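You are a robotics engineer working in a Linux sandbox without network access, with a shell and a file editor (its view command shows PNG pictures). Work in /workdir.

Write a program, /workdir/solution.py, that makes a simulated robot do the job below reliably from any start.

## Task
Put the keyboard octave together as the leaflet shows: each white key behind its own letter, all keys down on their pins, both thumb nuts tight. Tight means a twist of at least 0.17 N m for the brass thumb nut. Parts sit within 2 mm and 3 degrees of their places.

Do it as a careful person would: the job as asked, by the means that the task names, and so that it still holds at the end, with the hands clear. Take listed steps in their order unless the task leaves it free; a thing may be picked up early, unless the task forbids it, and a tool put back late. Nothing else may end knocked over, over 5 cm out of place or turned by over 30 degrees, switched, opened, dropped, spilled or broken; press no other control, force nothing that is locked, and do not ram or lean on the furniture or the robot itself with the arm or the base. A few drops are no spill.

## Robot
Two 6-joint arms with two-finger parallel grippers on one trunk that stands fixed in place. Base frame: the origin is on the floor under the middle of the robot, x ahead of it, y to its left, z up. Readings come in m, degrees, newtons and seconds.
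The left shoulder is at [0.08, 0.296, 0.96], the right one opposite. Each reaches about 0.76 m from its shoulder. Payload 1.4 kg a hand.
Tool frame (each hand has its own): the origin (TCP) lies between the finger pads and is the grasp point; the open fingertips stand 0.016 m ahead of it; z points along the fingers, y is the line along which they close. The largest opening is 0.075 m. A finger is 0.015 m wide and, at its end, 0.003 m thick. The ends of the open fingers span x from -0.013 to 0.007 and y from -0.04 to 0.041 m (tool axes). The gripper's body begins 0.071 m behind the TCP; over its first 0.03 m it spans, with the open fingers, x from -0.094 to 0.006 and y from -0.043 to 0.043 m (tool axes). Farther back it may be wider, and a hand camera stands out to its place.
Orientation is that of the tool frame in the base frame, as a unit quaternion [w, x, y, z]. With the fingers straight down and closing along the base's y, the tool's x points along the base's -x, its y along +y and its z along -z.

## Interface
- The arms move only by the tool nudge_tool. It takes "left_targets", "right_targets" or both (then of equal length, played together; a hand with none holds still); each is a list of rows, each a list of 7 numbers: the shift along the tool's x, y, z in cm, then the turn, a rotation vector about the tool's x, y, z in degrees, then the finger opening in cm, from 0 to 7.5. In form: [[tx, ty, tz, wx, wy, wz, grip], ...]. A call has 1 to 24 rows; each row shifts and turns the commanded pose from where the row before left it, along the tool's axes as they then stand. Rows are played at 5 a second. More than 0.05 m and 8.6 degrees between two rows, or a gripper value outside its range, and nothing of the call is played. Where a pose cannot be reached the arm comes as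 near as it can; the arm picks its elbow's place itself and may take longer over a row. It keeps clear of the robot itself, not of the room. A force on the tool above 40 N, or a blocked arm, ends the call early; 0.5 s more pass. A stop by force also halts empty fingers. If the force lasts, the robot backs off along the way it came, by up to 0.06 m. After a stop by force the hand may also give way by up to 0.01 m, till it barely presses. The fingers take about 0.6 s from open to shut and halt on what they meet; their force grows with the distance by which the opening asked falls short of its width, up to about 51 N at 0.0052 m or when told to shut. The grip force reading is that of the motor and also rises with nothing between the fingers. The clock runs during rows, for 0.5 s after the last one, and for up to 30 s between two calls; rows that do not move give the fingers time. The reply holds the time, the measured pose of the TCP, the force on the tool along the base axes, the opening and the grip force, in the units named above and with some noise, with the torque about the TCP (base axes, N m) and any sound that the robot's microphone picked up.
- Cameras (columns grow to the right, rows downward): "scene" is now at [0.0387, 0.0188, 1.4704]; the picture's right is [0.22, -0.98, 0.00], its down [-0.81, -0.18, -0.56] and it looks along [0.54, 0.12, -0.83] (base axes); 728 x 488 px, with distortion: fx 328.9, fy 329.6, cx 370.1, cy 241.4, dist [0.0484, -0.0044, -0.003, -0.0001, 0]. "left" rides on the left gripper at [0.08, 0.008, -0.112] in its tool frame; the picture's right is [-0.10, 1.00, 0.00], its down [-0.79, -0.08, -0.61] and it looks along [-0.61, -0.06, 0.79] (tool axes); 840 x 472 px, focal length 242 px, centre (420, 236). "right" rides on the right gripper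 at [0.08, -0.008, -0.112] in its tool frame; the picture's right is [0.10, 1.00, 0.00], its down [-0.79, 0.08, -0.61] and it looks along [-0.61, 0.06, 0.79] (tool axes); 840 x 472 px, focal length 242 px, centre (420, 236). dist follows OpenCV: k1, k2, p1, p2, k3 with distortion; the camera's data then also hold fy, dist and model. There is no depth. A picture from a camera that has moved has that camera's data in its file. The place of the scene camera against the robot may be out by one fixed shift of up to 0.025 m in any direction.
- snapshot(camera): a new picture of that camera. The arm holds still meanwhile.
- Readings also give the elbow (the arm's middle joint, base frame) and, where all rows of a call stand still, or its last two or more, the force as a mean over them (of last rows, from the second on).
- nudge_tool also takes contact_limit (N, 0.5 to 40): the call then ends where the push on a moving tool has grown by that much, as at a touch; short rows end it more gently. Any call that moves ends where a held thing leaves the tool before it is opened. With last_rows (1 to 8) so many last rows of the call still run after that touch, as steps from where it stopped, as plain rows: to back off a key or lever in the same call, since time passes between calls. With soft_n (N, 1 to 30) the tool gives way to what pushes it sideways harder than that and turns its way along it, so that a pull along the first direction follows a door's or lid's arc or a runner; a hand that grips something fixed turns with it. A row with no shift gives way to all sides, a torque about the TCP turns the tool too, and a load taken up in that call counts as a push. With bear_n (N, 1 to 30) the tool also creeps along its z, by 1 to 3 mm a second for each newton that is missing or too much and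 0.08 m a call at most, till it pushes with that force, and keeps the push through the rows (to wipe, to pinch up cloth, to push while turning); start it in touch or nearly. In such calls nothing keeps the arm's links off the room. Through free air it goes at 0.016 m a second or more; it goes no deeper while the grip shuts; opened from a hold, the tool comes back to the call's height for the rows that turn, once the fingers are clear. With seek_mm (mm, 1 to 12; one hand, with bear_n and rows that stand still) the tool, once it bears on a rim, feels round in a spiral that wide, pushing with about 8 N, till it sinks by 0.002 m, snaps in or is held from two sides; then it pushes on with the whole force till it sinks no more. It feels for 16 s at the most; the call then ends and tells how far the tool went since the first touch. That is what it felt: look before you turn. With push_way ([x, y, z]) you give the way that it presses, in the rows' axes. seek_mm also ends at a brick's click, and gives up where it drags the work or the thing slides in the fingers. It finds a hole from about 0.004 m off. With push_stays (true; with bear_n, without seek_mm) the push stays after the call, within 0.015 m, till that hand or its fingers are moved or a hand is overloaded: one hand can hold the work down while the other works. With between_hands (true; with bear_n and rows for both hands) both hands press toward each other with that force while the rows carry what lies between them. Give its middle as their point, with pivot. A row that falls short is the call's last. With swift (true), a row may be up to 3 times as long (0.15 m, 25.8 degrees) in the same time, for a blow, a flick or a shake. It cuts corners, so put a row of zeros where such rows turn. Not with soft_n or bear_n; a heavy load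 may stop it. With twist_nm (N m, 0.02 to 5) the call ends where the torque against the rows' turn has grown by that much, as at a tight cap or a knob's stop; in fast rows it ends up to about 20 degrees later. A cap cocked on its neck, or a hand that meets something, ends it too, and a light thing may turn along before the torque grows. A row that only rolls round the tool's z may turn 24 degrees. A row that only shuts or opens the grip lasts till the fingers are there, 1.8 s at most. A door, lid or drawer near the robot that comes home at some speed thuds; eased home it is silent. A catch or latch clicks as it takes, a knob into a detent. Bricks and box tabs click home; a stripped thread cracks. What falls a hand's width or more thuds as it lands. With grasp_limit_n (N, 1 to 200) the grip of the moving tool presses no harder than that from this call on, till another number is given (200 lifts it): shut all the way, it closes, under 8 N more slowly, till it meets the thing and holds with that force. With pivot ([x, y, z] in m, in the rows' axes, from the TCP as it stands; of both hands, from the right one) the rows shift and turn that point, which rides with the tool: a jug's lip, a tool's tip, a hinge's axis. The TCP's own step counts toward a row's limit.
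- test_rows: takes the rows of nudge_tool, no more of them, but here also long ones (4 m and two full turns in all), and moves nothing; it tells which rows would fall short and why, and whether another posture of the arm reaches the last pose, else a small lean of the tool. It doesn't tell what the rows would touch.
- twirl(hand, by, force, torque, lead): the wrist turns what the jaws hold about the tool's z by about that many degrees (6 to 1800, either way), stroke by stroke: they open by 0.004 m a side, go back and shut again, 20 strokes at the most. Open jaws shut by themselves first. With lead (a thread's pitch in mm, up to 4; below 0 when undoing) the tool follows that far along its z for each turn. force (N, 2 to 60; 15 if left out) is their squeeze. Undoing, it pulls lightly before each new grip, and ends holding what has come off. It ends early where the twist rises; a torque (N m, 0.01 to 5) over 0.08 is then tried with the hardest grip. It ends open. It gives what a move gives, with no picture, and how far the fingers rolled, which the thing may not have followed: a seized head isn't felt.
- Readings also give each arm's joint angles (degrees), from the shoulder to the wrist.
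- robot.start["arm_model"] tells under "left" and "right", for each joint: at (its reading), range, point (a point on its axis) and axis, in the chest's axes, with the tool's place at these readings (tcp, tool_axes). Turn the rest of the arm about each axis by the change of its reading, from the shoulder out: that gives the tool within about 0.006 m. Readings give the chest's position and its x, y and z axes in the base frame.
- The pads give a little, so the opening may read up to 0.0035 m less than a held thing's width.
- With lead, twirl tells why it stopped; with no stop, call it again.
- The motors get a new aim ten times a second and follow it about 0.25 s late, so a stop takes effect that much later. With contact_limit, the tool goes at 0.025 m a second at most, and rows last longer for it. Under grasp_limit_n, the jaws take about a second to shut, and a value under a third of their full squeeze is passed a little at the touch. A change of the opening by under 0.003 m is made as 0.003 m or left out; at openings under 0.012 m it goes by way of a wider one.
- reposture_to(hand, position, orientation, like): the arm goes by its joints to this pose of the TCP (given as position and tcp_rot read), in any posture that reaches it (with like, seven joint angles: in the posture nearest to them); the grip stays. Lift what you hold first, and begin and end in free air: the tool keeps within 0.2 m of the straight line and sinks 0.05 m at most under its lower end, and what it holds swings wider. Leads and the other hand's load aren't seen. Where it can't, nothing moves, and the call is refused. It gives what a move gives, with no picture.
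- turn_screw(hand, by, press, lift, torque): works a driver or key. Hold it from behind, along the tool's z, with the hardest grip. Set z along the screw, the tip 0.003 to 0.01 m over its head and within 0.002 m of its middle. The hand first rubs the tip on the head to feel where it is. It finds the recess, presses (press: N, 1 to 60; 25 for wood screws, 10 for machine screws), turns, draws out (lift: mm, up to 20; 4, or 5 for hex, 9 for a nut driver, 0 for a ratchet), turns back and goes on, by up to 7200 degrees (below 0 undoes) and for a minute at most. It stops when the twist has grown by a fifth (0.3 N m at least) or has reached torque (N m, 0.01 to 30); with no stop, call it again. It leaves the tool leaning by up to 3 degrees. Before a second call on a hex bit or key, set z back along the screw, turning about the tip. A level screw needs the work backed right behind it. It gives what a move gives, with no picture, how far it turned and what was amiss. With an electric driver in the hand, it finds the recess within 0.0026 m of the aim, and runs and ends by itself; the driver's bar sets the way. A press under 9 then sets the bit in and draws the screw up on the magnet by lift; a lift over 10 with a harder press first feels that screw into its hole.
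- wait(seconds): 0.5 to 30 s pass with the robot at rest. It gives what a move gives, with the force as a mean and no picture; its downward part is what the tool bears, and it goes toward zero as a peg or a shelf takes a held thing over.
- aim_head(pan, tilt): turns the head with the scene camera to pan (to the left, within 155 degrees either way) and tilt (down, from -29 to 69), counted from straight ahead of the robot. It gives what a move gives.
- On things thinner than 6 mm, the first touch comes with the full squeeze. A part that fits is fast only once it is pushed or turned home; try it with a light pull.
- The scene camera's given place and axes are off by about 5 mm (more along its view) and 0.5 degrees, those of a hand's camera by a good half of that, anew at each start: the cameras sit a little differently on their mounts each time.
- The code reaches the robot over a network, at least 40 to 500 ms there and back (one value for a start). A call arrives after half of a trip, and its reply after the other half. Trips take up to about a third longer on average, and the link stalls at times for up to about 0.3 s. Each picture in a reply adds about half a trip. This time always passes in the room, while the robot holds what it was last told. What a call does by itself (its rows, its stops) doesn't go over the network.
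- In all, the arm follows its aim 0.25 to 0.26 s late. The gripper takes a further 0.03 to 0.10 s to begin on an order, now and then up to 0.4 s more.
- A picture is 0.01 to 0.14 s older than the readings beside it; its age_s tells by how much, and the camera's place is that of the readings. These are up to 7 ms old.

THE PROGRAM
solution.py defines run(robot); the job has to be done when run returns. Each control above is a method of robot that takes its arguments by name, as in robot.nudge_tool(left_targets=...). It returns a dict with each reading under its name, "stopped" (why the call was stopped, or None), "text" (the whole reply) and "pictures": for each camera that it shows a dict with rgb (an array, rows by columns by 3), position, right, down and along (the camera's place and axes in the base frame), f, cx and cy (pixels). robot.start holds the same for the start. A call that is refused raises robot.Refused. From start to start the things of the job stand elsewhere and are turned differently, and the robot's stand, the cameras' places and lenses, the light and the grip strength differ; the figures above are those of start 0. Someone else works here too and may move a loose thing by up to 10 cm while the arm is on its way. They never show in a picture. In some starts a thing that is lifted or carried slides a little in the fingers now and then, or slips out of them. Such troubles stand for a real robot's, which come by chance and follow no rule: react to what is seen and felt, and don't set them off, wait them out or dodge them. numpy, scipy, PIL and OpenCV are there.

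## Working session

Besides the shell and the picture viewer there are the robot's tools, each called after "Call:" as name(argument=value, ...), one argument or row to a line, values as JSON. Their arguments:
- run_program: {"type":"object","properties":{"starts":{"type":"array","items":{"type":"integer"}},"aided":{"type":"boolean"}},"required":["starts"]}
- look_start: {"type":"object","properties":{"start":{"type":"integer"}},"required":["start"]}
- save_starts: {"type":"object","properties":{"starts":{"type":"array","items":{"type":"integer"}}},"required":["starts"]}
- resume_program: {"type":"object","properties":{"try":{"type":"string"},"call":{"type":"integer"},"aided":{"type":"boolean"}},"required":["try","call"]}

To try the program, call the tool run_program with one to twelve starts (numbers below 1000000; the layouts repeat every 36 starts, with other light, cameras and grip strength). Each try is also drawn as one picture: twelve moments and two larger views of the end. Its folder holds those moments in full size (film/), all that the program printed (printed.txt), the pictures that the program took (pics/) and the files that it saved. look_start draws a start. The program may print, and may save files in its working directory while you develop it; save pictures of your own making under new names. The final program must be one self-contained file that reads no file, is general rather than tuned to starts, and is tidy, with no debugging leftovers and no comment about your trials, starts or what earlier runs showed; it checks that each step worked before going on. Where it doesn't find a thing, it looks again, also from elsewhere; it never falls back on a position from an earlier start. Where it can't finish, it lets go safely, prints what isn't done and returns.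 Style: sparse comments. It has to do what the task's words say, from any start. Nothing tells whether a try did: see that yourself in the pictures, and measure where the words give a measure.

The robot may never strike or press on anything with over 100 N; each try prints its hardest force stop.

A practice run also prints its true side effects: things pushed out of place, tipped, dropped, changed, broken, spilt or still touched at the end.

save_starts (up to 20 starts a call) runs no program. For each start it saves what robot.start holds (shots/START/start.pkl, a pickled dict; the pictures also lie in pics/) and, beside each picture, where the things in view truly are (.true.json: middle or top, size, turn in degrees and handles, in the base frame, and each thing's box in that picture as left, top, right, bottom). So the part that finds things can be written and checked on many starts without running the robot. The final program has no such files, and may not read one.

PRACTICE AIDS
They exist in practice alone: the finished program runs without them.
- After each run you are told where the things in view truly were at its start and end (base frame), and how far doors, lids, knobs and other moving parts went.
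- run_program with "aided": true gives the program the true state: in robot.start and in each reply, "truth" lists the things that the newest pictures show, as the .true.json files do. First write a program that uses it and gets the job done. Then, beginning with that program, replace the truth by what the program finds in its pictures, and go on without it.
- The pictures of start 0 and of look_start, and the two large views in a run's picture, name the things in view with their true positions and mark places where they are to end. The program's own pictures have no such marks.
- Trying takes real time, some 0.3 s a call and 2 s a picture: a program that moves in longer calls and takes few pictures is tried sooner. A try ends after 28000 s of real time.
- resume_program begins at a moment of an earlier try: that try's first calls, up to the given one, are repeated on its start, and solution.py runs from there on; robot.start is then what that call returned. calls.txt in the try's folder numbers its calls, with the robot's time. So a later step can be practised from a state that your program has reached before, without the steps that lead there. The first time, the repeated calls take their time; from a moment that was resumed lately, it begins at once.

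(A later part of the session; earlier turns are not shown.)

```bash
cd /workdir; cat src/d_kin.py src/e_arm.py src/f_see.py
```

```text
# ---------------------------------------------------------------- arms

JOINTS = [0, 1, 3, 4, 5, 6]
STRETCHED = 18.0


def grip_axes(yaw=0.0, tilt=0.0):
    """Fingers down, leaning forward by tilt, with the camera behind them."""
    return turn(z=yaw) @ turn(y=180.0 - tilt)


def read_pose(position, quaternion):
    return pose(np.array(position) * 1000, Rotation.from_quat(np.roll(quaternion, -1)).as_matrix())


def camera_pose(picture):
    axes = Rotation.from_matrix(np.array([picture["right"], picture["down"], picture["along"]]).T)
    return pose(np.array(picture["position"]) * 1000, axes.as_matrix())


class Chain:
    """The kinematics of one arm. Joint angles are in degrees."""

    def __init__(self, model, chest):
        self.at, self.range = np.array(model["at"])[JOINTS], np.array(model["range"])[JOINTS]
        self.points = apply(chest, np.array(model["point"])[JOINTS] * 1000)
        self.axes = unit(np.array(model["axis"], float)[JOINTS]) @ chest[:3, :3].T
        self.tool = chest @ pose(np.array(model["tcp"]) * 1000,
                                 Rotation.from_matrix(np.array(model["tool_axes"]).T).as_matrix())
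        self.points[4] += self.axes[4] * ((self.points[5] - self.points[4]) @ self.axes[4])

    def links(self, q):
        """The tool's pose, with the point and the axis of each joint."""
        t, points, axes = np.eye(4), np.empty((6, 3)), np.empty((6, 3))
        for i, angle in enumerate(np.radians(q - self.at)):
            points[i], axes[i] = t[:3, :3] @ self.points[i] + t[:3, 3], t[:3, :3] @ self.axes[i]
            r = rot(self.axes[i] * angle)
            t = t @ pose(self.points[i] - r @ self.points[i], r)
        return t @ self.tool, points, axes

    def forward(self, q):
        return self.links(q)[0]

    def rates(self, q, point=None):
        """Shift of a point on the tool and turn of the tool, both per degree of each joint."""
        t, points, axes = self.links(q)
        arms = (t[:3, 3] if point is None else point) - points
        return np.vstack([np.cross(axes, arms).T, axes.T]) * np.pi / 180

    def guess(self, goals):
        """Joint angles for many poses in closed form, with the elbow up. They are nan out of reach."""
        home, base = self.points, self.points[0]
        way = (goals @ np.r_[apply(inv(self.tool), home[4]), 1])[:, :3] - base
        radial, home_radial = unit(way * [1, 1, 0]), unit((home[4] - base) * [1, 1, 0])
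        flat = lambda v, r: (v * r).sum(-1) + 1j * v[..., 2]
        about = lambda i, angles: Rotation.from_rotvec(np.outer(np.nan_to_num(angles), self.axes[i])).as_matrix()
        upper, fore = flat(home[2] - home[1], home_radial), flat(home[3] - home[2], home_radial)
        pitch = np.exp(1j * np.angle(flat(goals[:, :3, 2], radial) / flat(self.tool[:3, 2], home_radial)))
        span = flat(way, radial) - flat(home[1] - base, home_radial) - flat(home[4] - home[3], home_radial) * pitch
        cosine = (abs(span) ** 2 + abs(upper) ** 2 - abs(fore) ** 2) / (2 * abs(span) * abs(upper))
        lifted = span / abs(span) * abs(upper) * np.exp(1j * np.arccos(np.clip(cosine, -1, 1)))
        q = np.zeros((len(goals), 6))
        q[:, 0] = np.arctan2(np.cross(home_radial, radial) @ self.axes[0], radial @ home_radial)
        q[:, 1:4] = -np.diff(np.angle([1 + 0 * span, lifted / upper, (span - lifted) / fore, pitch]), axis=0).T
        left = (about(0, q[:, 0]) @ about(1, q[:, 1:4].sum(1))).transpose(0, 2, 1) @ goals[:, :3, :3]
        for i, column in ((4, 2), (5, 0)):
            have, want = np.cross(self.axes[i], self.tool[:3, column]), np.cross(self.axes[i], left[:, :, column])
            q[:, i] = np.arctan2(np.cross(have, want) @ self.axes[i], want @ have)
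            left = about(i, -q[:, i]) @ left
        q = np.degrees(q) + self.at
        q[:, 3::2] = wrap(q[:, 3::2])
        return np.where(np.abs(cosine[:, None]) < 1, q, np.nan)

    def solve(self, goal, start=None):
        """Joint angles for a pose, or None."""
        q = self.guess(goal[None])[0] if start is None else np.array(start, float)
        for _ in range(0 if np.isnan(q[0]) else 25):
            t = self.forward(q)
            miss = np.r_[goal[:3, 3] - t[:3, 3], cv2.Rodrigues(goal[:3, :3] @ t[:3, :3].T)[0][:, 0] * 200]
            if np.abs(miss).max() < 0.005:
                return q
            jac = self.rates(q) * np.array([1, 1, 1, 200, 200, 200])[:, None]
            step = np.linalg.solve(jac.T @ jac + 1e-3 * np.eye(6), jac.T @ miss)
            q = q + step * min(1.0, 20 / np.abs(step).max())
        return None

    def slack(self, q):
        """Degrees that are left to the nearest end of a joint's range, or to the stretched elbow."""
        return np.nan_to_num(np.minimum(np.minimum(q - self.range[:, 0], self.range[:, 1] - q).min(-1),
                                        (q[..., 2] - STRETCHED) / 1.5), nan=-1.0)


MOUNTS = {"left": (79.79, 7.67, -110.8, -28.44, -31.38, 91.77), "right": (80.11, -7.82, -110.6, -30.57, -27.71, 81.12)}
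FRICTION = np.array([0.4, 1.5, 1.0, 1.1, 0.85, 0.75])  # degrees by which a moving joint trails its aim
SHAKE = np.array([0.13, 0.05, 0.05, 0.05, 0.05, 0.05])  # degrees by which a small step may be out
BULGES = np.array([(80, 0, -112, 1), (-35, 45, -85, 1), (-35, -45, -85, 1), (0, 0, 0, 1), (-45, 0, -160, 1)])
TRUNK = 193.0
ROW_UNITS = np.r_[np.full(3, 0.1), np.full(3, np.degrees(1))]
CHOICES = [np.nonzero([n >> i & 1 for i in range(6)])[0] for n in range(1, 64)]


class Stopped(Trouble):
    """The robot ended a move early."""


def between(a, b, share):
    return a @ untwist(twist(inv(a) @ b) * share)


def paces(a, b, pace, ease):
    """Shares of the way between two poses, one for each row."""
    step = inv(a) @ b
    count = int(max(np.linalg.norm(step[:3, 3]), 4.5 * angle_of(step)) / pace) + 1
    return np.r_[np.arange(1.0, count), count - np.array([0.45, 0.12, 0.0] if ease else [0.0])] / count


class Arm:
    """One arm with the model of its errors. Its poses are true ones, in the world that the cameras see."""

    def __init__(self, robot, name):
        start = robot.start
        self.robot, self.name = robot, name
        chest = pose(np.array(start["chest position"]) * 1000, np.array(start["chest axes"]).T)
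        self.chain = Chain(start["arm_model"][name], chest)
        self.mount = untwist(np.r_[MOUNTS[name][:3], np.radians(MOUNTS[name][3:])])
        self.offsets, self.base, self.fix = np.zeros(6), EYE, EYE
        self.read(start)
        self.aim, self.sent, self.grip, self.load = self.q, self.chain.forward(self.q), 75.0, np.zeros(6)
        self.lags = np.c_[np.zeros(6), FRICTION, np.zeros(6)]
        self.doubt = np.array([np.diag([0.5, 0.3, 0.3 * (0 < i < 4)]) ** 2 for i in range(6)])
        self.stick = np.full((6, 2), 0.25)

    def read(self, reply):
        name = self.name
        q = np.array(reply[name + "_joint angles"])[JOINTS]
        read = read_pose(reply[name + "_position"], reply[name + "_tcp_rot"])
        tool, points, _ = self.chain.links(q)
        weights = np.r_[np.full(3, 1 / 0.05), np.full(3, 1 / np.radians(0.05))]
        miss = np.r_[read[:3, 3] - tool[:3, 3], rotvec(read[:3, :3] @ tool[:3, :3].T)] * weights
        jac = self.chain.rates(q) * weights[:, None]
        self.q = q + np.linalg.solve(jac.T @ jac + np.eye(6) / 0.035 ** 2, jac.T @ miss)
        self.opening, self.reply = reply[name + "_opening"] * 1000, reply
        self.force, self.moment = np.array(reply[name + "_force"]), np.array(reply[name + "_moment"])

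    def model(self, q):
        return self.fix @ self.base @ self.chain.forward(q + self.offsets)

    @property
    def pose(self):
        return self.model(self.q)

    def joints(self, goal, slack=4.0):
        """The joint readings at which the tool has this pose, or None if it is out of easy reach."""
        q = self.chain.solve(inv(self.fix @ self.base) @ goal)
        if q is None:
            return None
        return q - self.offsets if self.chain.slack(q - self.offsets) > slack else None

    def slack(self, goals):
        """Degrees to spare at each of these poses. There are none where the hand would meet the trunk."""
        goals = inv(self.fix @ self.base) @ goals
        clear = (goals[:, 0] @ BULGES.T).min(1) > TRUNK
        return np.where(clear, self.chain.slack(self.chain.guess(goals) - self.offsets), -1.0)

    def stretch(self, goals):
        """What it costs that the elbow is nearly straight at these poses, where small steps come out badly."""
        elbow = self.chain.guess(inv(self.fix @ self.base) @ goals)[:, 2] - self.offsets[2]
        return (np.maximum(60 - np.nan_to_num(elbow), 0) / 10) ** 2

    def rates(self, point):
        back = self.fix @ self.base
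        rates = self.chain.rates(self.q + self.offsets, apply(inv(back), point))
        return np.vstack([back[:3, :3] @ rates[:3], back[:3, :3] @ rates[3:]])

    def features(self, q, way):
        reach = np.linalg.norm((self.chain.forward(q)[:3, 3] - self.chain.points[0])[:2])
        return np.c_[np.ones(6), way * np.ones(6), np.full(6, (reach - 400) / 100)]

    def lead(self, q, way=0.0):
        """The aim that brings the joints to q against gravity and friction, coming this way."""
        return q + self.load + (self.lags * self.features(q, way)).sum(1)

    def call(self, control, **arguments):
        """The reply of a control, or None if it is refused."""
        try:
            self.read(getattr(self.robot, control)(**arguments))
        except self.robot.Refused:
            return None
        return self.reply

    def rows(self, start, end, size):
        """The rows from one aim to the next. The robot takes two decimals, so the rest is carried over."""
        goal = self.chain.forward(end)
        step = twist(inv(self.sent) @ goal) * ROW_UNITS * np.any(start != end)
        count = int(max(np.linalg.norm(step[:3]) / 4.9, np.linalg.norm(step[3:]) / 8.5) / size) + 1
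        if count == 1:
            self.sent = self.sent @ untwist(step.round(2) / ROW_UNITS)
            return [[*step.round(2), self.grip / 10]]
        stops = np.linspace(start, end, count + 1)
        return [row for a, b in zip(stops, stops[1:]) for row in self.rows(a, b, size)]

    def play(self, aims, **options):
        size = 3 if options.get("swift") else 1
        rows = np.array([row for a, b in zip([self.aim, *aims], aims) for row in self.rows(a, b, size)])
        for part in np.array_split(rows, (len(rows) + 23) // 24):
            reply = self.call("nudge_tool", **{self.name + "_targets": part.tolist()}, **options)
            if not reply or reply["stopped"] or "out of reach" in reply["text"]:
                self.resume()
                raise Stopped(f"the {self.name} arm stopped ({reply and reply['stopped'] or 'out of reach'})")
        self.aim = aims[-1]

    def resume(self):
        """Makes the aim known, at the start and after the robot has changed it."""
        self.load = np.zeros(6)
        self.aim = self.lead(self.q)
        t = self.chain.forward(self.aim)
        if not self.call("reposture_to", hand=self.name, position=(t[:3, 3] / 1000).tolist(),
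                         orientation=np.roll(Rotation.from_matrix(t[:3, :3]).as_quat(), 1).tolist(),
                         like=self.reply[self.name + "_joint angles"]):
            self.aim = self.q
        self.sent = self.chain.forward(self.aim)

    def squeeze(self, opening):
        self.grip = float(np.clip(opening, 0, 75))
        self.play([self.aim] * 3)

    def follow(self, path, learn=True, **options):
        """Leads the joints through these readings, and learns how far they trail."""
        way, last, aims = np.zeros(6), self.q, []
        for q in path:
            way, last = np.clip(way + (q - last) / 0.3, -1, 1), q
            aims.append(self.lead(q, way))
        self.play(aims + aims[-1:] + [self.lead(last)], **options)
        for i, x in enumerate(self.features(last, way)):
            if learn and abs(way[i]) == 1:
                gain = self.doubt[i] @ x / (x @ self.doubt[i] @ x + 0.3 ** 2)
                self.lags[i] += gain * np.clip(last[i] - self.q[i], -1.5, 1.5)
                self.doubt[i] += np.diag([0.06, 0.02, 0.0]) ** 2 - np.outer(gain, x @ self.doubt[i])

    def reachable(self, poses):
        path = [self.joints(goal, 1.0) for goal in poses]
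        if any(q is None for q in path):
            raise Trouble(f"the {self.name} arm can't reach along its way")
        return path

    def path(self, goals, pace):
        return self.reachable([between(here, goal, share) for here, goal in zip([self.pose, *goals], goals)
                               for share in paces(here, goal, pace, goal is goals[-1])])

    def move(self, *goals, pace=30.0, **options):
        """Goes through these poses along straight lines."""
        self.follow(self.path(goals, pace), **options)

    def swing(self, *stops, pace=34.0):
        """Goes through these joint readings, easing into each."""
        path = [self.q]
        for q in stops:
            first = path[-1]
            path += [first + (q - first) * share for share in paces(self.model(first), self.model(q), pace, True)]
        self.follow(path[1:])

    def rise(self, height, pace=12.0):
        """Goes straight up, or by the shoulder where that is out of reach."""
        goal = shift(z=height) @ self.pose
        if self.joints(goal, 1.5) is None or self.chain.slack(self.q) < 1.5:
            self.swing(self.q + np.eye(6)[1] * height / self.arc(np.zeros(3))[2], pace=pace)
        else:
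            self.move(goal, pace=pace)

    def haul(self, goal, pace=8.0):
        """Goes to a pose against a load, and then lets the joints go slack."""
        path = self.path([goal], pace)
        for q in path + path[-1:]:
            self.follow([q], learn=False)
            self.load = np.clip(self.load + 0.6 * (q - self.q), -9, 9)
        self.relax()

    def relax(self):
        self.load = np.zeros(6)
        self.play([self.lead(self.q)] * 2)

    def arc(self, point):
        """How a point of the tool moves for each degree of the shoulder."""
        return self.rates(apply(self.pose, point))[:3, 1]

    def dip(self, point, floor):
        """Brings a point of the tool to a height with the shoulder alone, so that it keeps to a known arc."""
        q = self.q.copy()
        for _ in range(3):
            q[1] += (floor - apply(self.pose, point)[2]) / self.arc(point)[2]
            self.follow(np.linspace(self.q, q, 5)[1:], learn=False)
            if apply(self.pose, point)[2] < floor + 1.0:
                return True
        return False

    def lower(self, goal, point, spare=1.0, push=9.0):
        """Goes down to a pose, and aims deeper by up to push while a point of the tool stays above it."""
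        extra = 0.0
        while True:
            self.move(shift(z=-extra) @ goal, pace=5.0, learn=False)
            short = (apply(self.pose, point) - apply(goal, point))[2]
            if short < spare or extra >= push:
                return short < spare
            extra = min(extra + max(short, 2.0), push)

    def step(self, change):
        """Moves joints by small angles, with a short pulse of their aims that breaks the friction."""
        way, before = np.sign(change), self.q
        side = (np.arange(6), (way > 0).astype(int))
        pulse = self.lead(before, way) + way * (self.stick[side] + np.minimum(np.abs(change) / 0.55, 1.0 + np.abs(change)))
        self.play([self.lead(before)] * int(np.abs(self.lead(before) - self.aim).max() > 0.3) + [pulse, self.lead(before + change)])
        moved = (self.q - before) * way
        short = np.where(moved < 0.03, np.minimum(np.abs(change), 0.2) + 0.1, np.abs(change) - moved)
        self.stick[side] = np.clip(self.stick[side] + np.abs(way) * np.clip(short, -0.35, 0.35), -0.6, 1.3)
        stray = (self.q - before) * (moved <= 0)
        self.load = np.clip(self.load - np.clip(stray, -0.8, 0.8) * (np.abs(stray) > 0.45), -3, 3)

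    def miss(self, goal, point, scale, glide=False):
        """How far a point of the tool is from its goal in units of scale, and what the joints do about it.

        With glide, the level part is what will be left after a dip."""
        here, weights = self.pose, np.diag(1 / np.r_[scale[:3], np.radians(scale[3:])])
        miss = np.r_[apply(goal, point) - apply(here, point), rotvec(goal[:3, :3] @ here[:3, :3].T)]
        rates = self.rates(apply(here, point))
        if glide:
            weights[:2, 2] = -np.diag(weights)[:2] * rates[:2, 1] / rates[2, 1]
        return weights @ miss, weights @ rates

    def correct(self, miss, jac):
        """One step against a miss, with those joints that promise the least error."""
        noise, options = (jac ** 2).sum(0), []
        for chosen in CHOICES:
            part, change = jac[:, chosen], np.zeros(6)
            change[chosen] = np.linalg.solve(part.T @ part + np.diag(noise[chosen]) * 0.02, part.T @ miss)
            cost = ((miss - jac @ change) ** 2).sum() + noise[chosen] @ (SHAKE[chosen] ** 2 + (0.15 * change[chosen]) ** 2)
            options.append((cost, change))
        change = min(options, key=lambda option: option[0])[1]
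        self.step(change * min(1.0, 1.5 / np.abs(change).max()))

    def settle(self, goal, point, scale, glide=False, tries=12):
        """Steps till a point of the tool is within scale (mm and degrees, world axes) of its goal."""
        for _ in range(tries):
            miss, jac = self.miss(goal, point, scale, glide)
            if np.abs(miss).max() < 1:
                break
            self.correct(miss, jac)
        self.stick = 0.25 + 0.8 * (self.stick - 0.25)

    def look(self, sigma=(2.0, 0.4)):
        """A picture of the hand camera, the node of the tool and the node of the hand that hides things."""
        tool = Node(self.pose, sigma=spread(*sigma))
        picture = self.robot.snapshot(camera=self.name)["pictures"][self.name]
        return View(picture, Node(self.mount, parent=tool)), tool, Node(EYE, hand_shape(self.opening), tool, margin=1.5)


# ---------------------------------------------------------------- finding things with the hand cameras

def plane(x0, x1, y0, y1, z, step):
    x, y = np.meshgrid(np.arange(x0, x1 + 0.01, step), np.arange(y0, y1 + 0.01, step))
    return np.c_[x.ravel(), y.ravel(), np.full(x.size, z)]


def feltness(tints):
    return np.clip((tints[..., 1] - tints[..., 2] - 0.25) / 0.3, 0, 1)


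FELT_SPOTS = np.vstack([plane(x, x, -75, 75, FELT, 15) for x in (-52, -41, -2, 6, 55, 65, 76)])
BARE_SPOTS = np.vstack([plane(x, x, -90, 90, BOARD, 15) for x in (-64, -28, -16, 20, 40, 90)]
                       + [plane(-50, 80, y, y, BOARD, 10) for y in (-90, 90)])


def find_hand(view, tool, frame, screens, sigma):
    """Places the tool's node by the bare frame, from a guess that may be out by several sigma (mm, degrees)."""
    random, centre = np.random.default_rng(0), pose(tool.world[:3, 3])
    felt = feltness(view.tints(apply(frame.world, plane(-200, 100, -350, 350, 0, 15)), screens))
    spots = [apply(frame.world, s) for s in (FELT_SPOTS, BARE_SPOTS)]
    spots = [s[view.shows(s, screens)] for s in spots]
    edges, scale = Edges(view, [frame], screens), np.repeat(sigma, 3) * [1, 1, 0.6, 1, 1, 1]
    steps = random.normal(size=(6000, 6))
    for blur, jump in ((6, 0.5), (4, 0.4), (3, 0.3), (2, 0.2), (1.5, 0.12), (1.2, 0.08), (1.0, 0)):
        moves, soft = moves_about(centre, steps * scale), cv2.GaussianBlur(felt, (0, 0), blur)
        inside, outside = (soft[view.landing(s, moves)[::-1]].mean(1) for s in spots)
        value = inside - outside - 0.004 * (steps ** 2).sum(1)
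        if blur < 3:
            value += merits(slope_maps(view, blur), edges, moves)
        if jump:
            best = steps[np.argsort(-value)[:100]]
            steps = np.repeat(best, 20, 0) + random.multivariate_normal(
                np.zeros(6), 0.3 * np.cov(best.T) + np.eye(6) * (jump / 3) ** 2, 2000)
    found = []
    for i in peaks(steps, value, 0.3, 4):
        tool.local = inv(moves[i]) @ tool.prior
        fit([(view, [frame], screens)], (5, 3, 2, 1.5))
        found.append((frame.score, tool.local))
    frame.score, tool.local = max(found, key=lambda item: item[0])


def find(view, body, others, screens, spans, tries=3):
    """Searches round the body's pose, as far as spans says along its axes, and fits it there."""
    start, world, screens = body.local, body.world, list(others) + list(screens)
    edges, random = Edges(view, [body], screens), np.random.default_rng(0)
    body.score = body.seen = 0.0
    if len(edges.uv) < 12:
        return
    centre = world @ shift(*np.vstack(body.shape.corners).mean(0) * [1, 1, 0])
    (reach, pitch), maps = np.array(spans, float).T, slope_maps(view, 1.2)

    def rate(steps):
        value = [merits(maps, edges, moves_about(centre, part)) for part in np.array_split(steps, len(steps) // 2000 + 1)]
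        return np.concatenate(value) - 0.01 * ((steps / np.maximum(reach, 1e-6)) ** 2).sum(1)

    steps = grid(*spans)
    value = rate(steps)
    for jump in (0.4, 0.25, 0.12):
        best = steps[peaks(steps, value, 1.5 * jump * pitch + 1e-6, 40)]
        a, b, c = best[random.integers(len(best), size=(3, 700))]
        more = a + random.uniform(0, 0.5, (700, 1)) ** 2 * 2 * (b - c) + random.normal(size=(700, 6)) * pitch * jump
        steps, value = np.vstack([steps, more]), np.r_[value, rate(more)]
    found = []
    for i in peaks(steps, value, 1.6 * pitch + 1e-6, tries):
        if value[i] < value.max() - 0.05:
            break
        body.local = body.prior = start @ inv(world) @ moves_about(centre, steps[i:i + 1])[0] @ world
        fit([(view, [body], screens)], (3, 2, 1.5))
        found.append((body.score + value[i], body.score, body.seen, body.local))
    _, body.score, body.seen, body.local = max(found, key=lambda item: item[0])


def fit_mount(arm, shots):
    """Finds how the camera sits on the hand from pictures of the fingers. Shots are (view, opening)."""
    tool = Node(shift(z=2 * TABLE))
    camera = Node(arm.mount, parent=tool, sigma=np.r_[2.0, 2.0, 3.0, np.radians([0.4] * 3)])
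    scenes, cameras = [], [view.camera for view, _ in shots]
    for view, opening in shots:
        view.camera = camera
        scenes.append((view, [Node(shift(y=side * opening / 2), finger_shape(side), tool) for side in (1, -1)], []))
    steps = grid((5, 1), (5, 1), (8, 1), (0, 0), (0, 0), (0, 0))
    moves = moves_about(tool.world, steps)
    value = sum(merits(slope_maps(scene[0], 1.0), Edges(*scene), moves) for scene in scenes)
    camera.local = shift(*-steps[value.argmax(), :3]) @ camera.local
    fit(scenes, (3, 2, 1.5))
    arm.mount = camera.local
    for (view, _), own in zip(shots, cameras):
        view.camera, own.local = own, arm.mount


def fit_arm(arm, sights):
    """Sets the arm's errors from joint readings and the tool nodes that go with them. It tells how many agree."""
    scale = np.r_[np.full(6, 3.0), 18, 18, 10, np.radians([0.5, 0.5, 0.7])]
    middle, arm.fix = shift(450, 0, 800), EYE
    weights = [np.linalg.inv(np.linalg.cholesky(4 * tool.cov + np.diag(spread(0.7, 0.2) ** 2))) for _, tool in sights]

    def misses(x):
        arm.offsets, arm.base = x[:6] * scale[:6], middle @ untwist(x[6:] * scale[6:]) @ inv(middle)
        return np.concatenate([w @ twist(inv(arm.model(q)) @ tool.local) for w, (q, tool) in zip(weights, sights)])

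    x = np.zeros(12)
    for k in range(7):
        miss = misses(x)
        jac = np.stack([(misses(x + 0.01 * e) - miss) * 100 for e in np.eye(12)], 1)
        weight = np.repeat(1 / (1 + (miss.reshape(-1, 6) ** 2).sum(1) / 12 * (k > 1)), 6)
        x -= np.linalg.solve(jac.T @ (jac * weight[:, None]) + np.eye(12), jac.T @ (weight * miss) + x)
    return (np.abs(misses(x)).reshape(-1, 6).max(1) < 4).sum()
```

```bash
cd /workdir; cat src/g_plan.py; 
```

```text
# ---------------------------------------------------------------- planning

LEAN = 30
FLANKS = [(x, side * y, z) for x in range(-94, 7, 20) for side in (1, -1)
          for y, z in ((33, -58), (43, -71), (43, -101), (36, -130), (36, -160), (36, -190))]


class Part(Node):
    def __init__(self, kind, local, parent=None):
        super().__init__(local, SHAPES[kind], parent)
        self.kind, self.merit = kind, 0.0

    @property
    def middle(self):
        return apply(self.world, middle_of(self.kind))


def middle_of(kind):
    corners = np.vstack(SHAPES[kind].corners)
    return (corners.min(0) + corners.max(0)) / 2 * [1, 1, 0]


def alike(kind):
    """The turns that leave a part of this kind as it was."""
    return np.array(LIKENESS.get(kind, [EYE]))


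def body_points(kind):
    """Points on the underside of a part."""
    low, high = (np.array([f(c, axis=0) for c in SHAPES[kind].corners]) for f in (np.min, np.max))
    return np.array([(x, y, 0.0) for a, b in zip(low, high) if a[2] < 5
                     for x in np.linspace(a[0], b[0], int((b[0] - a[0]) / 11) + 2)
                     for y in np.linspace(a[1], b[1], int((b[1] - a[1]) / 15) + 2)])


def hull_points(kind):
    """Points on all sides of a part."""
    return np.vstack([body_points(kind), np.vstack(SHAPES[kind].corners)])


def hand_points(arm, opening, rolled=False):
    """Points on the fingers, and a little outside the gripper's body and the camera. A rolled hand shows its flanks."""
    finger = [(6, 17), (6, 9), (6, 0), (6, -12), (6, -27), (7, -45), (-7.7, 13), (-15, 5), (-23, -4), (-34, -16), (-48, -32)]
    points = [(x, side * (opening / 2 + y), z) for x, z in finger for side in (1, -1)
              for y in (0, np.interp(z, [-42, -11.5, 17], [20, 7.7, 3]))]
    wide = 47 + opening / 4
    points += FLANKS if rolled else [(x, y, -54 + min(x + 50, 0) / 4) for x in np.linspace(-98, 15, 7) for y in np.linspace(-wide, wide, 7)]
    housing = [(x + 9 * (1 if arm.name == "right" else -1), y, z) for x in (-23, -8, 8, 23) for y in (-23, 0, 23) for z in (-26, 3)]
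    return np.vstack([points, apply(arm.mount, housing)])


def finger_pose(x, y, z, yaw, tilt):
    """The tool's pose that has the lowest corner of the fingers at this place."""
    return shift(x, y, z) @ grip_axes(yaw, tilt) @ shift(-6, 0, -17)


class Grasp:
    """A hold of a part: along is where the finger ends lie on it, and tip how high."""

    def __init__(self, along, tip, tilt, width, yaw=0, aside=0.0, final=False, cost=0.0):
        self.pose = finger_pose(along, aside, tip, yaw, tilt)
        self.tip, self.tilt, self.width, self.final = tip, tilt, width, final
        self.cost, self.seating = cost + ((tilt - 20) / 30) ** 2, 0.0


def tipped_grasps(kind):
    """Shallow holds across a tipped part. A nut is turned over about the line along which the fingers close."""
    name, out = base(kind), []
    half = TAILS[LETTERS.index(name)] / 2 if name in LETTERS else np.vstack(SHAPES[name].corners)[:, 1].max()
    low, high = {"black": (0, 27.8), "cheek": (0, 21.4), "rail": (0, 12), "nut": (4, 14)}.get(name, (0, 16))
    places = {"black": (-30, -16, -55), "cheek": (-60, -35, -85), "rail": (0, -35, 35), "nut": (0,)}.get(name, (-55, -30, 0))
    for cost, x in enumerate(places):
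        waist = apply(RESTS[kind], [(x, y, z) for y in (-half, half) for z in (low, high)])
        (_, aside, middle), width, top = waist.mean(0), np.ptp(waist[:, 1]), waist[:, 2].max()
        for yaw, way in ((0, 1), (180, -1)):
            out += [Grasp(x - 4 * way, top - 5, tilt, width, yaw, aside, name != "nut", 0.5 * cost) for tilt in (5, 12, 20, 28)]
            out += [Grasp(x - 4 * way, top - 8, tilt, width, yaw, aside, cost=0.5 * cost) for tilt in (36, 42, 47, 51)]
    for yaw, tilt in [(yaw, tilt) for yaw in (90, -90) for tilt in (-35, 47) if name == "nut"]:
        corner = apply(shift(0, aside, max(middle, 8.5)) @ grip_axes(yaw, tilt), (5, 0, 5))
        out.append(Grasp(corner[0], corner[2], tilt, 23.5, yaw, corner[1], True, -((tilt - 20) / 30) ** 2))
    return out


def leaning(kind):
    """How a tipped part touches down against its next resting pose. It falls the rest of the way."""
    landed = RESTS.get(righted(kind), EYE) @ inv(RESTS[kind])
    lean = {"nut": 8, "black": 20}.get(base(kind), LEAN) * np.sign(landed[1, 2])
    return grounded(SHAPES[kind], turn(x=lean) @ landed, 7.0 * (base(kind) in LETTERS))


def grasps_of(kind):
    if kind in TIPPED:
        return tipped_grasps(kind)
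    out = []
    for tilt in (5, 12, 20, 28, 36, 42, 47, 51):
        if kind in LETTERS:
            i = LETTERS.index(kind)
            tip = 10.0 if kind == "F" else 4.0
            out += [Grasp(x + tilt / 4, tip, tilt, TAILS[i], final=tilt < 45, cost=cost) for x, cost in ((-30, 0), (-46, 0.5))]
            out += [Grasp(x, 4, tilt, TAILS[i], yaw, cost=0.3) for x, yaw in ((-62, 0), (-45, 180), (-10, 180), (16, 180))]
            out += [Grasp(-113, 4, tilt, 22.5, 0, head_y(i), cost=0.3), Grasp(-95, 4, tilt, 22.5, 180, head_y(i), cost=0.3)]
        elif kind == "black":
            out += [Grasp(x, 17.5, tilt, 10.2, final=tilt < 45, cost=cost) for x, cost in ((-22, 0), (-38, 0.5))]
            out += [Grasp(x, 17.5, tilt, 10.2, yaw, cost=0.3) for x, yaw in ((-64, 0), (-18, 180), (-45, 180))]
        elif kind == "cheek":
            out += [Grasp(x + 0.45 * tilt, 13, tilt, 26.8, final=tilt < 45, cost=cost) for x, cost in ((-46, 0), (-62, 0.6))]
            out += [Grasp(x, 9, tilt, 26.8, cost=cost) for x, cost in ((-75, 0.2), (-100, 0.5), (-122, 1.0))]
        elif kind == "rail":
            out += [Grasp(x, 4, tilt, 17.8, final=tilt < 40, cost=cost) for x, cost in ((-55, 0), (-30, 0.3), (-78, 0.4), (0, 0.8))]
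        else:
            out.append(Grasp(tilt / 8 - 6, 3.5, tilt, 23.5, final=tilt < 50))
    return out


class Relief:
    """How high things stand on the table, on a grid."""
    CORNER, CELL, SIZE = np.array([100.0, -760.0]), 2.0, (450, 720)

    def __init__(self, things, clutter):
        self.heights = clutter.astype(np.float32)
        for thing in things:
            self.add(thing)
        self.grow()

    @classmethod
    def cells(cls, points):
        return (points[..., :2] - cls.CORNER) / cls.CELL

    @classmethod
    def patch(cls, points):
        mask = np.zeros(cls.SIZE, np.uint8)
        return cv2.fillConvexPoly(mask, cv2.convexHull(np.round(cls.cells(points)[:, ::-1]).astype(np.int32)), 1) > 0

    def add(self, thing):
        solids = list(thing.shape.corners)
        if thing.kind == "leaflet":
            solids = [np.array([(x, y, (a + 12) * 1.73) for x in (a - 6, 240) for y in (-218, 218)]) for a in range(0, 150, 12)]
        if thing.kind == "frame":
            solids += [np.array([(x + dx, y, z) for dx in (-3, 3) for y in (-80, 80)])
                       for x, z in ((PIN_X, PIN_TOP), (1.7, GUIDE_TOP), (-46.4, GUIDE_TOP))]
            solids += [np.array([(STUD_X + dx, y + dy, STUD_TOP) for dx in (-6, 6) for dy in (-6, 6)]) for y in (STUD_Y, -STUD_Y)]
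        for corners in solids:
            corners = apply(thing.world, corners)
            self.heights = np.maximum(self.heights, self.patch(corners) * np.float32(corners[:, 2].max() - TABLE))

    def grow(self):
        self.grown = [cv2.dilate(self.heights, cv2.getStructuringElement(cv2.MORPH_ELLIPSE, (n, n))) for n in (3, 9, 17)]

    @classmethod
    def sample(cls, layer, poses, points):
        """The layer's values under these points at each pose, and the points' heights."""
        world = points.astype(np.float32) @ poses[:, :3, :3].transpose(0, 2, 1).astype(np.float32) + poses[:, None, :3, 3]
        cells = np.clip(np.round(cls.cells(world)).astype(int), 0, np.array(cls.SIZE) - 1)
        return layer[cells[..., 0], cells[..., 1]], world[..., 2] - TABLE

    def room(self, poses, points, margin=0):
        """The least height of the points above what stands under them, at each pose."""
        under, height = self.sample(self.grown[margin], poses, points)
        return (height - under).min(1)


def widen(mask, mm):
    size = 2 * int(mm / Relief.CELL) + 1
    return cv2.dilate(mask.astype(np.uint8), cv2.getStructuringElement(cv2.MORPH_ELLIPSE, (size, size))) > 0


def strain(arm, tools, opening, relief=None):
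    """What it costs to bring the tool to each pose from above. It is infinite where that can't be done."""
    slack = np.minimum(arm.slack(tools), arm.slack(shift(z=40) @ tools))
    cost = np.where(slack > 7, 10 / np.maximum(slack, 1), np.inf)
    able = np.nonzero(slack > 7)[0]
    if relief is not None and len(able):
        points = hand_points(arm, opening)
        cost[able] += np.where(relief.room(tools[able], points) > 0, relief.room(tools[able], points, 1) <= 0, np.inf)
    return cost


class Planner:
    """Finds holds and resting places that lead a part of one kind to its seat."""

    def __init__(self, holds, kind, relief, ground, parking):
        self.holds, self.kind, self.relief, self.ground, self.parking = holds, kind, relief, ground, parking

    def table(self, poses, relief):
        """Costs of each hold at each pose, and the likeness of the pose that it suits best. The seat has no relief."""
        options = poses[:, None] @ alike(self.kind)
        costs = np.full((len(self.holds),) + options.shape[:2], np.inf)
        for cost, (arm, grasp) in zip(costs, self.holds):
            if grasp.final or relief:
                tools = options.reshape(-1, 4, 4) @ grasp.pose
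                seating = 0.0 if relief else grasp.seating + arm.stretch(tools)
                cost[:] = (grasp.cost + seating + strain(arm, tools, grasp.width + 10, relief)).reshape(cost.shape)
        return costs.min(2), options[np.arange(len(poses)), costs.argmin(2)]

    def spots(self):
        """Free resting places and their costs."""
        yaws = range(0, 360 // len(alike(self.kind)) - 14, 15)
        cells = np.argwhere(self.ground[::8, ::8] & (self.relief.grown[1][::8, ::8] == 0)) * 8 * Relief.CELL + Relief.CORNER
        poses = np.concatenate([np.tile(shift(z=TABLE) @ turn(z=yaw) @ shift(*-middle_of(self.kind)), (len(cells), 1, 1))
                                for yaw in yaws])
        poses[:, :2, 3] += np.tile(cells, (len(yaws), 1))
        points = body_points(self.kind)
        poses = poses[Relief.sample(self.ground, poses, points)[0].all(1) & (self.relief.room(poses, points, 1) > -1)]
        costs = 0.7 * (self.relief.room(poses, points, 2) < -1)
        keep = np.random.default_rng(0).permutation(len(poses))[:2500 // len(alike(self.kind))]
        return poses[keep], costs[keep]

    def landings(self):
        """For each hold of a tipped part, what it costs to lay it on its next face, and the pose in which it does."""
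        kind, arms = righted(self.kind), {arm for arm, _ in self.holds}
        onward = Planner([(arm, g) for arm in arms for g in grasps_of(kind) if g.final], kind, self.relief, self.ground, False)
        poses, extra = onward.spots()
        if not len(poses):
            raise Trouble("there is no room to turn a part over")
        extra = np.repeat(extra + np.minimum(onward.table(poses, self.relief)[0].min(0), 6), len(alike(kind)))
        poses = (poses[:, None] @ alike(kind)).reshape(-1, 4, 4) @ leaning(self.kind)
        costs = np.full((len(self.holds), len(poses)), np.inf)
        for cost, (arm, grasp) in zip(costs, self.holds):
            if grasp.final:
                tools = poses @ grasp.pose
                under, height = Relief.sample(self.relief.grown[1], tools, hand_points(arm, grasp.width, True))
                free = (height > np.where(under > 0, under + 2, -5)).all(1)
                cost[free] = grasp.cost + extra[free] + strain(arm, tools[free], 0) + arm.stretch(tools[free])
        return costs.min(1), list(poses[costs.argmin(1)])

    def routes(self, seat, stops):
        """For each hold the cost of the rest of the way, and where it sets the part down (None is the seat)."""
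        if self.kind in TIPPED:
            cost, ends = self.landings()
        else:
            cost, ends = self.table(seat[None], None)[0][:, 0], [None] * len(self.holds)
        if stops:
            poses, extra = self.spots()
            table, turned = self.table(poses, self.relief)
            for _ in range(stops if len(poses) else 0):
                onward = table + (table + cost[:, None]).min(0) + extra + 4
                for i, spot in enumerate(onward.argmin(1)):
                    if onward[i, spot] < cost[i] or self.parking:
                        cost[i], ends[i] = onward[i, spot], turned[i, spot]
        return cost, ends

    def carry(self, start, seat, relief=None):
        """The first leg from start: cost, arm, grasp, the pose to take the part for and where to set it down."""
        first, turned = (t[:, 0] for t in self.table(start[None], relief or self.relief))
        best = (np.inf,)
        for stops in ((2,) if self.parking or self.kind in TIPPED else (0, 2)) if np.isfinite(first).any() else ():
            if best[0] > 7:
                cost, ends = self.routes(seat, stops)
                cost = cost + first + np.array([np.inf if self.parking and end is None else 0 for end in ends])
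                i = cost.argmin()
                best = (cost[i], *self.holds[i], turned[i], ends[i])
        return best if np.isfinite(best[0]) else None

    def drag(self, start):
        """A way to draw a part nearer with a fingertip on its top: the arm and the tool's first and last pose."""
        corners = np.vstack(SHAPES[self.kind].corners)
        low, high = corners.min(0), corners.max(0)
        top = 16.0 if self.kind in LETTERS else high[2]
        ends = {"nut": [(0, 0)], "black": [(-68, 0), (-12, 0)]}.get(self.kind, [(low[0] + 15, 0), (high[0] - 15, 0)])
        middle, points, options = middle_of(self.kind), body_points(self.kind), []
        for arm in {arm for arm, _ in self.holds}:
            for x, y in ends:
                spot = np.array([x, middle[1] if x < middle[0] else y, top])
                first = apply(start, spot)
                radial = np.degrees(np.arctan2(*(first - arm.chain.points[0])[1::-1]))
                for way in radial + np.arange(-60, 61, 15):
                    poses = trail(start, spot, middle, -turn(z=way)[:3, 0] * 10, 15)
                    hits = np.cumsum(self.relief.room(poses, points) < -1)
                    for n in (5, 9, 14):
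                        for tilt in (30, 40, 48, 54):
                            tools = np.array([finger_pose(*apply(p, spot), radial, tilt) for p in poses[:n + 1:n // 4]]
                                             + [finger_pose(*apply(poses[n], spot), radial, tilt)])
                            cost = strain(arm, tools, 0, self.relief).max() + tilt / 30 + n / 15 + hits[n] / 2
                            if np.isfinite(cost) and Relief.sample(self.ground, poses[n:n + 1], points)[0].mean() > 0.7:
                                options.append((cost, poses[n], arm, tools[0], tools[-1]))
        if not options:
            return None
        after = self.table(np.array([option[1] for option in options]), self.relief)[0].min(0)
        return options[np.argmin(np.minimum(after, 9) + [option[0] for option in options])][2:]


def trail(start, spot, middle, step, count):
    """The poses of a part that is drawn along by one spot, and swings in behind it."""
    poses = [start]
    for _ in range(count):
        point = apply(poses[-1], spot)
        lever = (point - apply(poses[-1], middle)) * [1.6, 1.6, 0]
        swing = np.degrees(np.cross(lever, step)[2] / (lever @ lever + 400))
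        poses.append(shift(*point + step) @ turn(z=swing) @ shift(*-point) @ poses[-1])
    return np.array(poses)


def seats():
    """Name, kind and pose on the frame of each part, in the leaflet's order."""
    out = [(f"key {k}", k, shift(PIN_X, y, FELT)) for k, y in zip(LETTERS, WHITE_Y)]
    out += [(f"black key {k} sharp", "black", shift(PIN_X, y, FELT)) for k, y in zip("CDFGA", BLACK_Y)]
    sides = (("left", STUD_Y), ("right", -STUD_Y))
    out += [(f"{side} cheek block", "cheek", shift(STUD_X, y, BOARD)) for side, y in sides]
    out += [("stop rail", "rail", shift(STUD_X, 0, CHEEK_TOP) @ turn(z=90))]
    return out + [(f"{side} thumb nut", "nut", shift(STUD_X, y, RAIL_TOP)) for side, y in sides]
```

```bash
cd /workdir; cat src/h_map.py; 
```

```text
# ---------------------------------------------------------------- searching the whole table

WHITE = (0.92, -0.35, -0.23)
TINTS = {"black": (-0.29, -0.28, -0.26), "cheek": (0.01, 0.10, 0.03), "rail": (0.32, -0.08, 0.09),
         "nut": (0.05, -0.09, 0.47), "frame": (-0.18, 0.42, -0.34)}
TINT_NOISE = np.array([0.16, 0.04, 0.05])
HUES = dict(zip(LETTERS, (-7, 25, 72, 150, 204, 254, 286)))
PLAY = np.r_[0.3, 0.25, 0.15, np.radians([0.3, 0.1, 0.2])]
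ON_TABLE = np.r_[6, 6, 0.01, 1e-4, 1e-4, np.radians(6)]


def stencil(kind):
    """A filter that adds up a thing's own colour and takes off the same colour round it, with its height."""
    solids, height = SHAPES[kind].corners, np.vstack(SHAPES[kind].corners)[:, 2].max() * 0.7
    if kind == "frame":
        solids, height = solids[1:4], FELT
    elif kind == "leaflet":
        solids, height = [plane(0, 24, -212, 212, 0, 4)], 0
    elif kind in LETTERS:
        solids = [np.minimum(corners, (-8, 99, 99)) for corners in solids]
    middle = middle_of(kind) * (kind != "leaflet")
    half = int(np.linalg.norm((np.vstack(solids) - middle)[:, :2], axis=1).max() / Relief.CELL) + 8
    inside = np.zeros((2 * half + 1,) * 2, np.uint8)
    for corners in solids:
        cells = (corners - middle)[:, 1::-1] / Relief.CELL + half
        cv2.fillConvexPoly(inside, cv2.convexHull(np.round(cells * 16).astype(np.int32)), 1, shift=4)
    gap = cv2.distanceTransform(1 - inside, cv2.DIST_L2, 3)
    outside = (gap > 1.5) & (gap < 5.5)
    if kind == "leaflet":
        outside[half + 12:] = False
    return (inside / inside.sum() - outside / outside.sum()).astype(np.float32), middle, height


class Chart:
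    """A picture laid flat on the table."""
    GRID = np.dstack([np.moveaxis(np.indices(Relief.SIZE), 0, -1) * Relief.CELL + Relief.CORNER, np.full(Relief.SIZE, TABLE)])

    def __init__(self, view, screens=()):
        self.view, self.screens = view, list(screens)
        self.tints = view.tints(plane(300, 700, -400, 400, TABLE, 10), screens).astype(np.float32)
        coarse = self.GRID[::3, ::3]
        shown = view.shows(coarse.reshape(-1, 3), screens).reshape(coarse.shape[:2])
        self.shown = np.repeat(np.repeat(shown, 3, 0), 3, 1)

    def flat(self, height=0.0):
        uv = self.view.pixels(self.GRID + height * UP).astype(np.float32)
        return cv2.remap(self.tints, uv, None, cv2.INTER_LINEAR) * self.shown[..., None]

    def outlines(self, kind, yaws):
        """For each turn, how well the four edges of a bar's top show round each cell."""
        corners = np.vstack(SHAPES[kind].corners)
        half = np.ptp(corners, axis=0)[:2] / 2 / Relief.CELL
        tints = cv2.GaussianBlur(self.flat(corners[:, 2].max()) / np.float32([0.06, 0.03, 0.04]), (0, 0), 0.8)
        gx, gy = cv2.Sobel(tints, -1, 0, 1) / 8, cv2.Sobel(tints, -1, 1, 0) / 8
        xx, xy, yy, size = (gx * gx).sum(2), (gx * gy).sum(2), (gy * gy).sum(2), int(np.linalg.norm(half)) + 3
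        for yaw in yaws:
            sides = []
            for k in (0, 1):
                c, s = turn(z=yaw + 90 * k)[:2, 0].tolist()
                power = c * c * xx + 2 * c * s * xy + s * s * yy
                edge = power / (power + 0.25) * (power / (xx + yy + 1e-6)) ** 2
                for sign in (1, -1):
                    ends = size + sign * half[k] * np.array([s, c]) + np.outer([-0.9, 0.9], [c, -s]) * half[1 - k]
                    line = cv2.polylines(np.zeros((2 * size + 1,) * 2, np.uint8), [np.int32(ends * 16)], False, 255, 1, cv2.LINE_AA, 4)
                    sides.append(cv2.filter2D(edge, -1, line / np.float32(line.sum())))
            yield np.sqrt(np.maximum(np.minimum(*sides[2:]) * (sides[0] + sides[1]) / 2, 0))

    def hidden(self, thing, height):
        """The cells at which a thing hides what lies at this height."""
        eye = self.view.camera.world[:3, 3]
        rays = [apply(thing.world, corners) - eye for corners in thing.shape.corners]
        return np.any([Relief.patch(eye + ray * (TABLE + height - eye[2]) / ray[:, 2:]) for ray in rays], axis=0)

    def candidates(self, kind, count, odds):
        """The places that suit a thing of this kind best, as (value, pose). Bare wood needs its outline too."""
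        kernel, middle, height = stencil(kind)
        tints, own = self.flat(height) / TINT_NOISE, TINTS.get(kind, WHITE) / TINT_NOISE
        share = tints @ own / (own @ own)
        aside = np.linalg.norm(tints - share[..., None] * own, axis=2) / (2 + 0.3 * np.linalg.norm(own))
        likeness = (np.clip(share, 0, 1) * np.exp(-0.5 * aside ** 2)).astype(np.float32)
        yaws = {"nut": [0], "frame": range(-48, 49, 3), "leaflet": range(-24, 25, 2)}.get(
            kind, range(0, 360 // len(alike(kind)), 5))
        best, turns, half = np.zeros(Relief.SIZE, np.float32), np.zeros(Relief.SIZE), len(kernel) // 2
        outlines = self.outlines(kind, yaws) if kind in ("cheek", "rail") else None
        for yaw in yaws:
            value = cv2.filter2D(likeness, -1, cv2.warpAffine(kernel, cv2.getRotationMatrix2D((half, half), yaw, 1), kernel.shape))
            value = (value if outlines is None else 0.5 * value + 0.8 * next(outlines) ** 2) * odds
            turns[value > best], best = yaw, np.maximum(best, value)
        out = []
        while len(out) < count and best.max() > 0.12:
            cell = np.unravel_index(best.argmax(), best.shape)
            out.append((best[cell], pose(self.GRID[cell]) @ turn(z=turns[cell]) @ shift(*-middle)))
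            near = np.vstack(SHAPES[kind].corners) * [1, 0.3, 1]
            best[widen(Relief.patch(apply(out[-1][1], near)), 12)] = 0
        return out

    def detect(self, kinds, count, odds, known, memory=()):
        """Up to count things that have one of these shapes and stand clear of the known ones, the surest first."""
        found, out = [], []
        options = [(value, kind, place) for kind in kinds for value, place in self.candidates(kind, count + 3, odds)]
        options += [(0.36, part.kind, part.world) for part in memory]
        for value, kind, place in sorted(options, key=lambda option: -option[0]):
            if len(kinds) == 1 or not any(overlap(Part(kind, place), other) for other in found):
                for part in [Part(kind, place)] + [Part(kind, place @ reversal(kind))] * (kind == "black"):
                    part.sigma = ON_TABLE
                    find(self.view, part, known, self.screens, [(6, 1), (3, 1), (0, 0), (0, 0), (0, 0), (3, 1.5)], 1)
                    part.merit, part.sigma = value * part.score ** 2 * min(1.0, part.seen / (2 if kind == "nut" else 8)), None
                    found.append(part)
        for part in sorted(found, key=lambda item: -item.merit):
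            if len(out) < count and part.merit > 0.08 and not any(overlap(part, other) for other in out + known):
                out.append(part)
        return out

    def front_edge(self, frame):
        """Where the table ends before the frame, along the frame's x."""
        xs = np.arange(-110.0, -420.0, -1.0)
        points = apply(frame.world, [[(x, y, 0) for y in range(-330, 331, 6)] for x in xs])
        colours = np.log(np.maximum(self.view.colours(self.view.pixels(points)), 0) + 6)
        steps = np.percentile(np.linalg.norm(colours[6:] - colours[:-6], axis=2), 35, axis=1)
        first = np.argmax(steps > 0.16)
        return xs[3 + first + steps[first:first + 5].argmax()]

    def clutter(self, explained):
        """Where something else than the bare table shows."""
        tints = cv2.GaussianBlur(self.flat(), (0, 0), 1.5)
        odd = (np.linalg.norm(tints[..., 1:], axis=2) > 0.25) | (tints[..., 0] > 0.45)
        return widen(cv2.morphologyEx((odd & ~explained).astype(np.uint8), cv2.MORPH_OPEN, np.ones((4, 4))), 12)


def footprint(thing, margin=0):
    return widen(Relief.patch(apply(thing.world, np.vstack(thing.shape.corners))), margin)


def overlap(a, b):
    """Whether much of a lies on b's ground."""
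    if b.kind == "leaflet" or np.linalg.norm(a.middle - b.middle) > 260:
        return False
    return Relief.sample(footprint(b), a.world[None], body_points(a.kind) * [1, 0.5, 1])[0].mean() > 0.4


def reversal(kind):
    return shift(*2 * middle_of(kind)) @ turn(z=180)


def hue_misses(view, key, letters):
    """By how many degrees the hue of a white key's dot differs from the hue of each letter."""
    y = head_y(LETTERS.index(key.kind))
    spots = (plane(-4.5, 4.5, -4.5, 4.5, 16, 1.5) + (DOT_X, y, 0), plane(-92, -84, -5, 5, 16, 2) + (0, y, 0))
    dot, white = (view.colours(view.pixels(apply(key.world, s))).mean(0) + 1 for s in spots)
    red, green, blue = dot / white
    return np.abs(wrap(np.degrees(np.arctan2(green - blue, red - green)) - np.array([HUES[k] for k in letters])))


def name_keys(view, keys, letters):
    """Gives the white keys those of these letters that suit their dots best."""
    misses = np.array([hue_misses(view, key, letters) for key in keys]).reshape(-1, len(letters))
    pairs = zip(*linear_sum_assignment(np.minimum(misses, 70) ** 2))
    return [Part(letters[j], keys[i].local) for i, j in pairs if misses[i, j] < 60]


class Bench:
    """What is known of the things on the table."""

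    def __init__(self):
        self.frame = self.leaflet = self.table = self.ground = self.clutter = None
        self.todo, self.loose, self.doubts, self.head_fix = seats(), [], [], EYE
        self.fitted, self.memory = [], []

    def things(self, without=None):
        return [thing for thing in self.loose + [self.frame, self.leaflet] if thing not in (without, None)]

    def relief(self, without=None, extra=()):
        return Relief(self.things(without) + list(extra), self.clutter)

    def missing(self):
        kinds = [kind for _, kind, _ in self.todo]
        for part in self.loose:
            kinds.remove(base(part.kind))
        return kinds

    def count(self, number):
        """Counts so many parts of the leaflet as fitted."""
        self.todo, self.fitted = seats()[number:], [(kind, seat) for _, kind, seat in seats()[:number]]
        self.frame.shape = frame_shape()
        for kind, seat in self.fitted:
            self.frame.shape.join(SHAPES[kind], seat)

    def bodies(self):
        """The bare frame and the fitted parts, each free within its play."""
        return [Node(self.frame.world, SHAPES["frame"])] + [
            Node(self.frame.world @ seat, SHAPES[kind], sigma=PLAY) for kind, seat in self.fitted]

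    def find_frame(self, chart):
        if not self.fitted:
            found = chart.detect(["frame"], 1, 1.0, [])
            if found:
                self.frame, self.frame.shape = found[0], frame_shape()
            return bool(found)
        last, self.frame.sigma = self.frame.local, ON_TABLE
        for reach, step, angle in ((4, 2, 0), (108, 4, 30)):
            self.frame.local = last
            find(chart.view, self.frame, [], chart.screens, [(reach, step)] * 2 + [(0, 0)] * 3 + [(angle, 3)])
            if self.frame.score > 0.6:
                break
        else:
            self.frame.local = last
        self.frame.sigma = None
        return self.frame.score > 0.6

    def level(self, view, things):
        """Finds the height and the lean of the scene camera from things of known size."""
        given = inv(self.head_fix) @ view.camera.world
        head = Node(pose(given[:3, 3]), sigma=np.r_[0.01, 0.01, 20, np.radians([0.5, 0.5, 0.001])])
        head.local = self.head_fix @ head.prior
        view.camera = Node(inv(head.prior) @ given, parent=head)
        for thing in things:
            thing.prior, thing.sigma = thing.local, ON_TABLE * [5, 5, 1, 1, 1, 1]
        fit([(view, things, [])], (3, 2, 2, 1.5))
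        for thing in things:
            thing.sigma = None
        self.head_fix, view.camera = head.local @ inv(head.prior), Node(view.camera.world)

    def find_table(self, chart):
        """The table as far as its front edge and the leaflet show it."""
        local = apply(inv(self.frame.world), Chart.GRID)
        self.table = local[..., 0] > chart.front_edge(self.frame)
        for value, place in chart.candidates("leaflet", 1, (local[..., 0] > 90) & (np.abs(local[..., 1]) < 400)):
            if value > 0.3:
                self.leaflet = Part("leaflet", place)
                self.table &= chart.view.clear(Chart.GRID.reshape(-1, 3), [self.leaflet]).reshape(Relief.SIZE)

    def find_parts(self, chart):
        """Adds what the chart shows of the missing parts."""
        away = np.linalg.norm(Chart.GRID - self.frame.world[:3, 3], axis=2)
        odds = np.exp(-(away / 700) ** 4) * self.table * ~footprint(self.frame) * ~widen(chart.hidden(self.frame, 10), 4)
        for place in self.doubts:
            odds *= np.where(np.linalg.norm(Chart.GRID - place, axis=2) < 20, 0.5, 1)
        if self.clutter is not None:
            odds *= np.where(self.clutter > 0, 0.6, 1)
        missing = self.missing()
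        memory = [part for part in self.memory if all(np.linalg.norm(part.middle - place) > 20 for place in self.doubts)]
        letters = [kind for kind in missing if kind in LETTERS]
        if letters:
            keys = chart.detect("CDE", len(letters), odds, self.things(), [part for part in memory if part.kind in letters])
            self.loose += name_keys(chart.view, keys, letters)
        for kind in ("black", "rail", "cheek", "nut"):
            if kind in missing:
                self.loose += chart.detect([kind], missing.count(kind), odds, self.things(), [p for p in memory if p.kind == kind])

    def find_ground(self, chart):
        """Where other things stand, and where a part may be set down."""
        corners = np.vstack([apply(t.world, np.vstack(t.shape.corners)) for t in self.things(self.leaflet)])
        explained = widen(Relief.patch(corners), 24)
        ground = Relief.patch(np.vstack([corners, corners - 150 * self.frame.world[:3, 0]]))
        self.ground = ground & ~widen(~self.table, 4)
        self.clutter = (chart.clutter(explained | widen(~self.table, 10)) & ~self.ground) * 60.0
```

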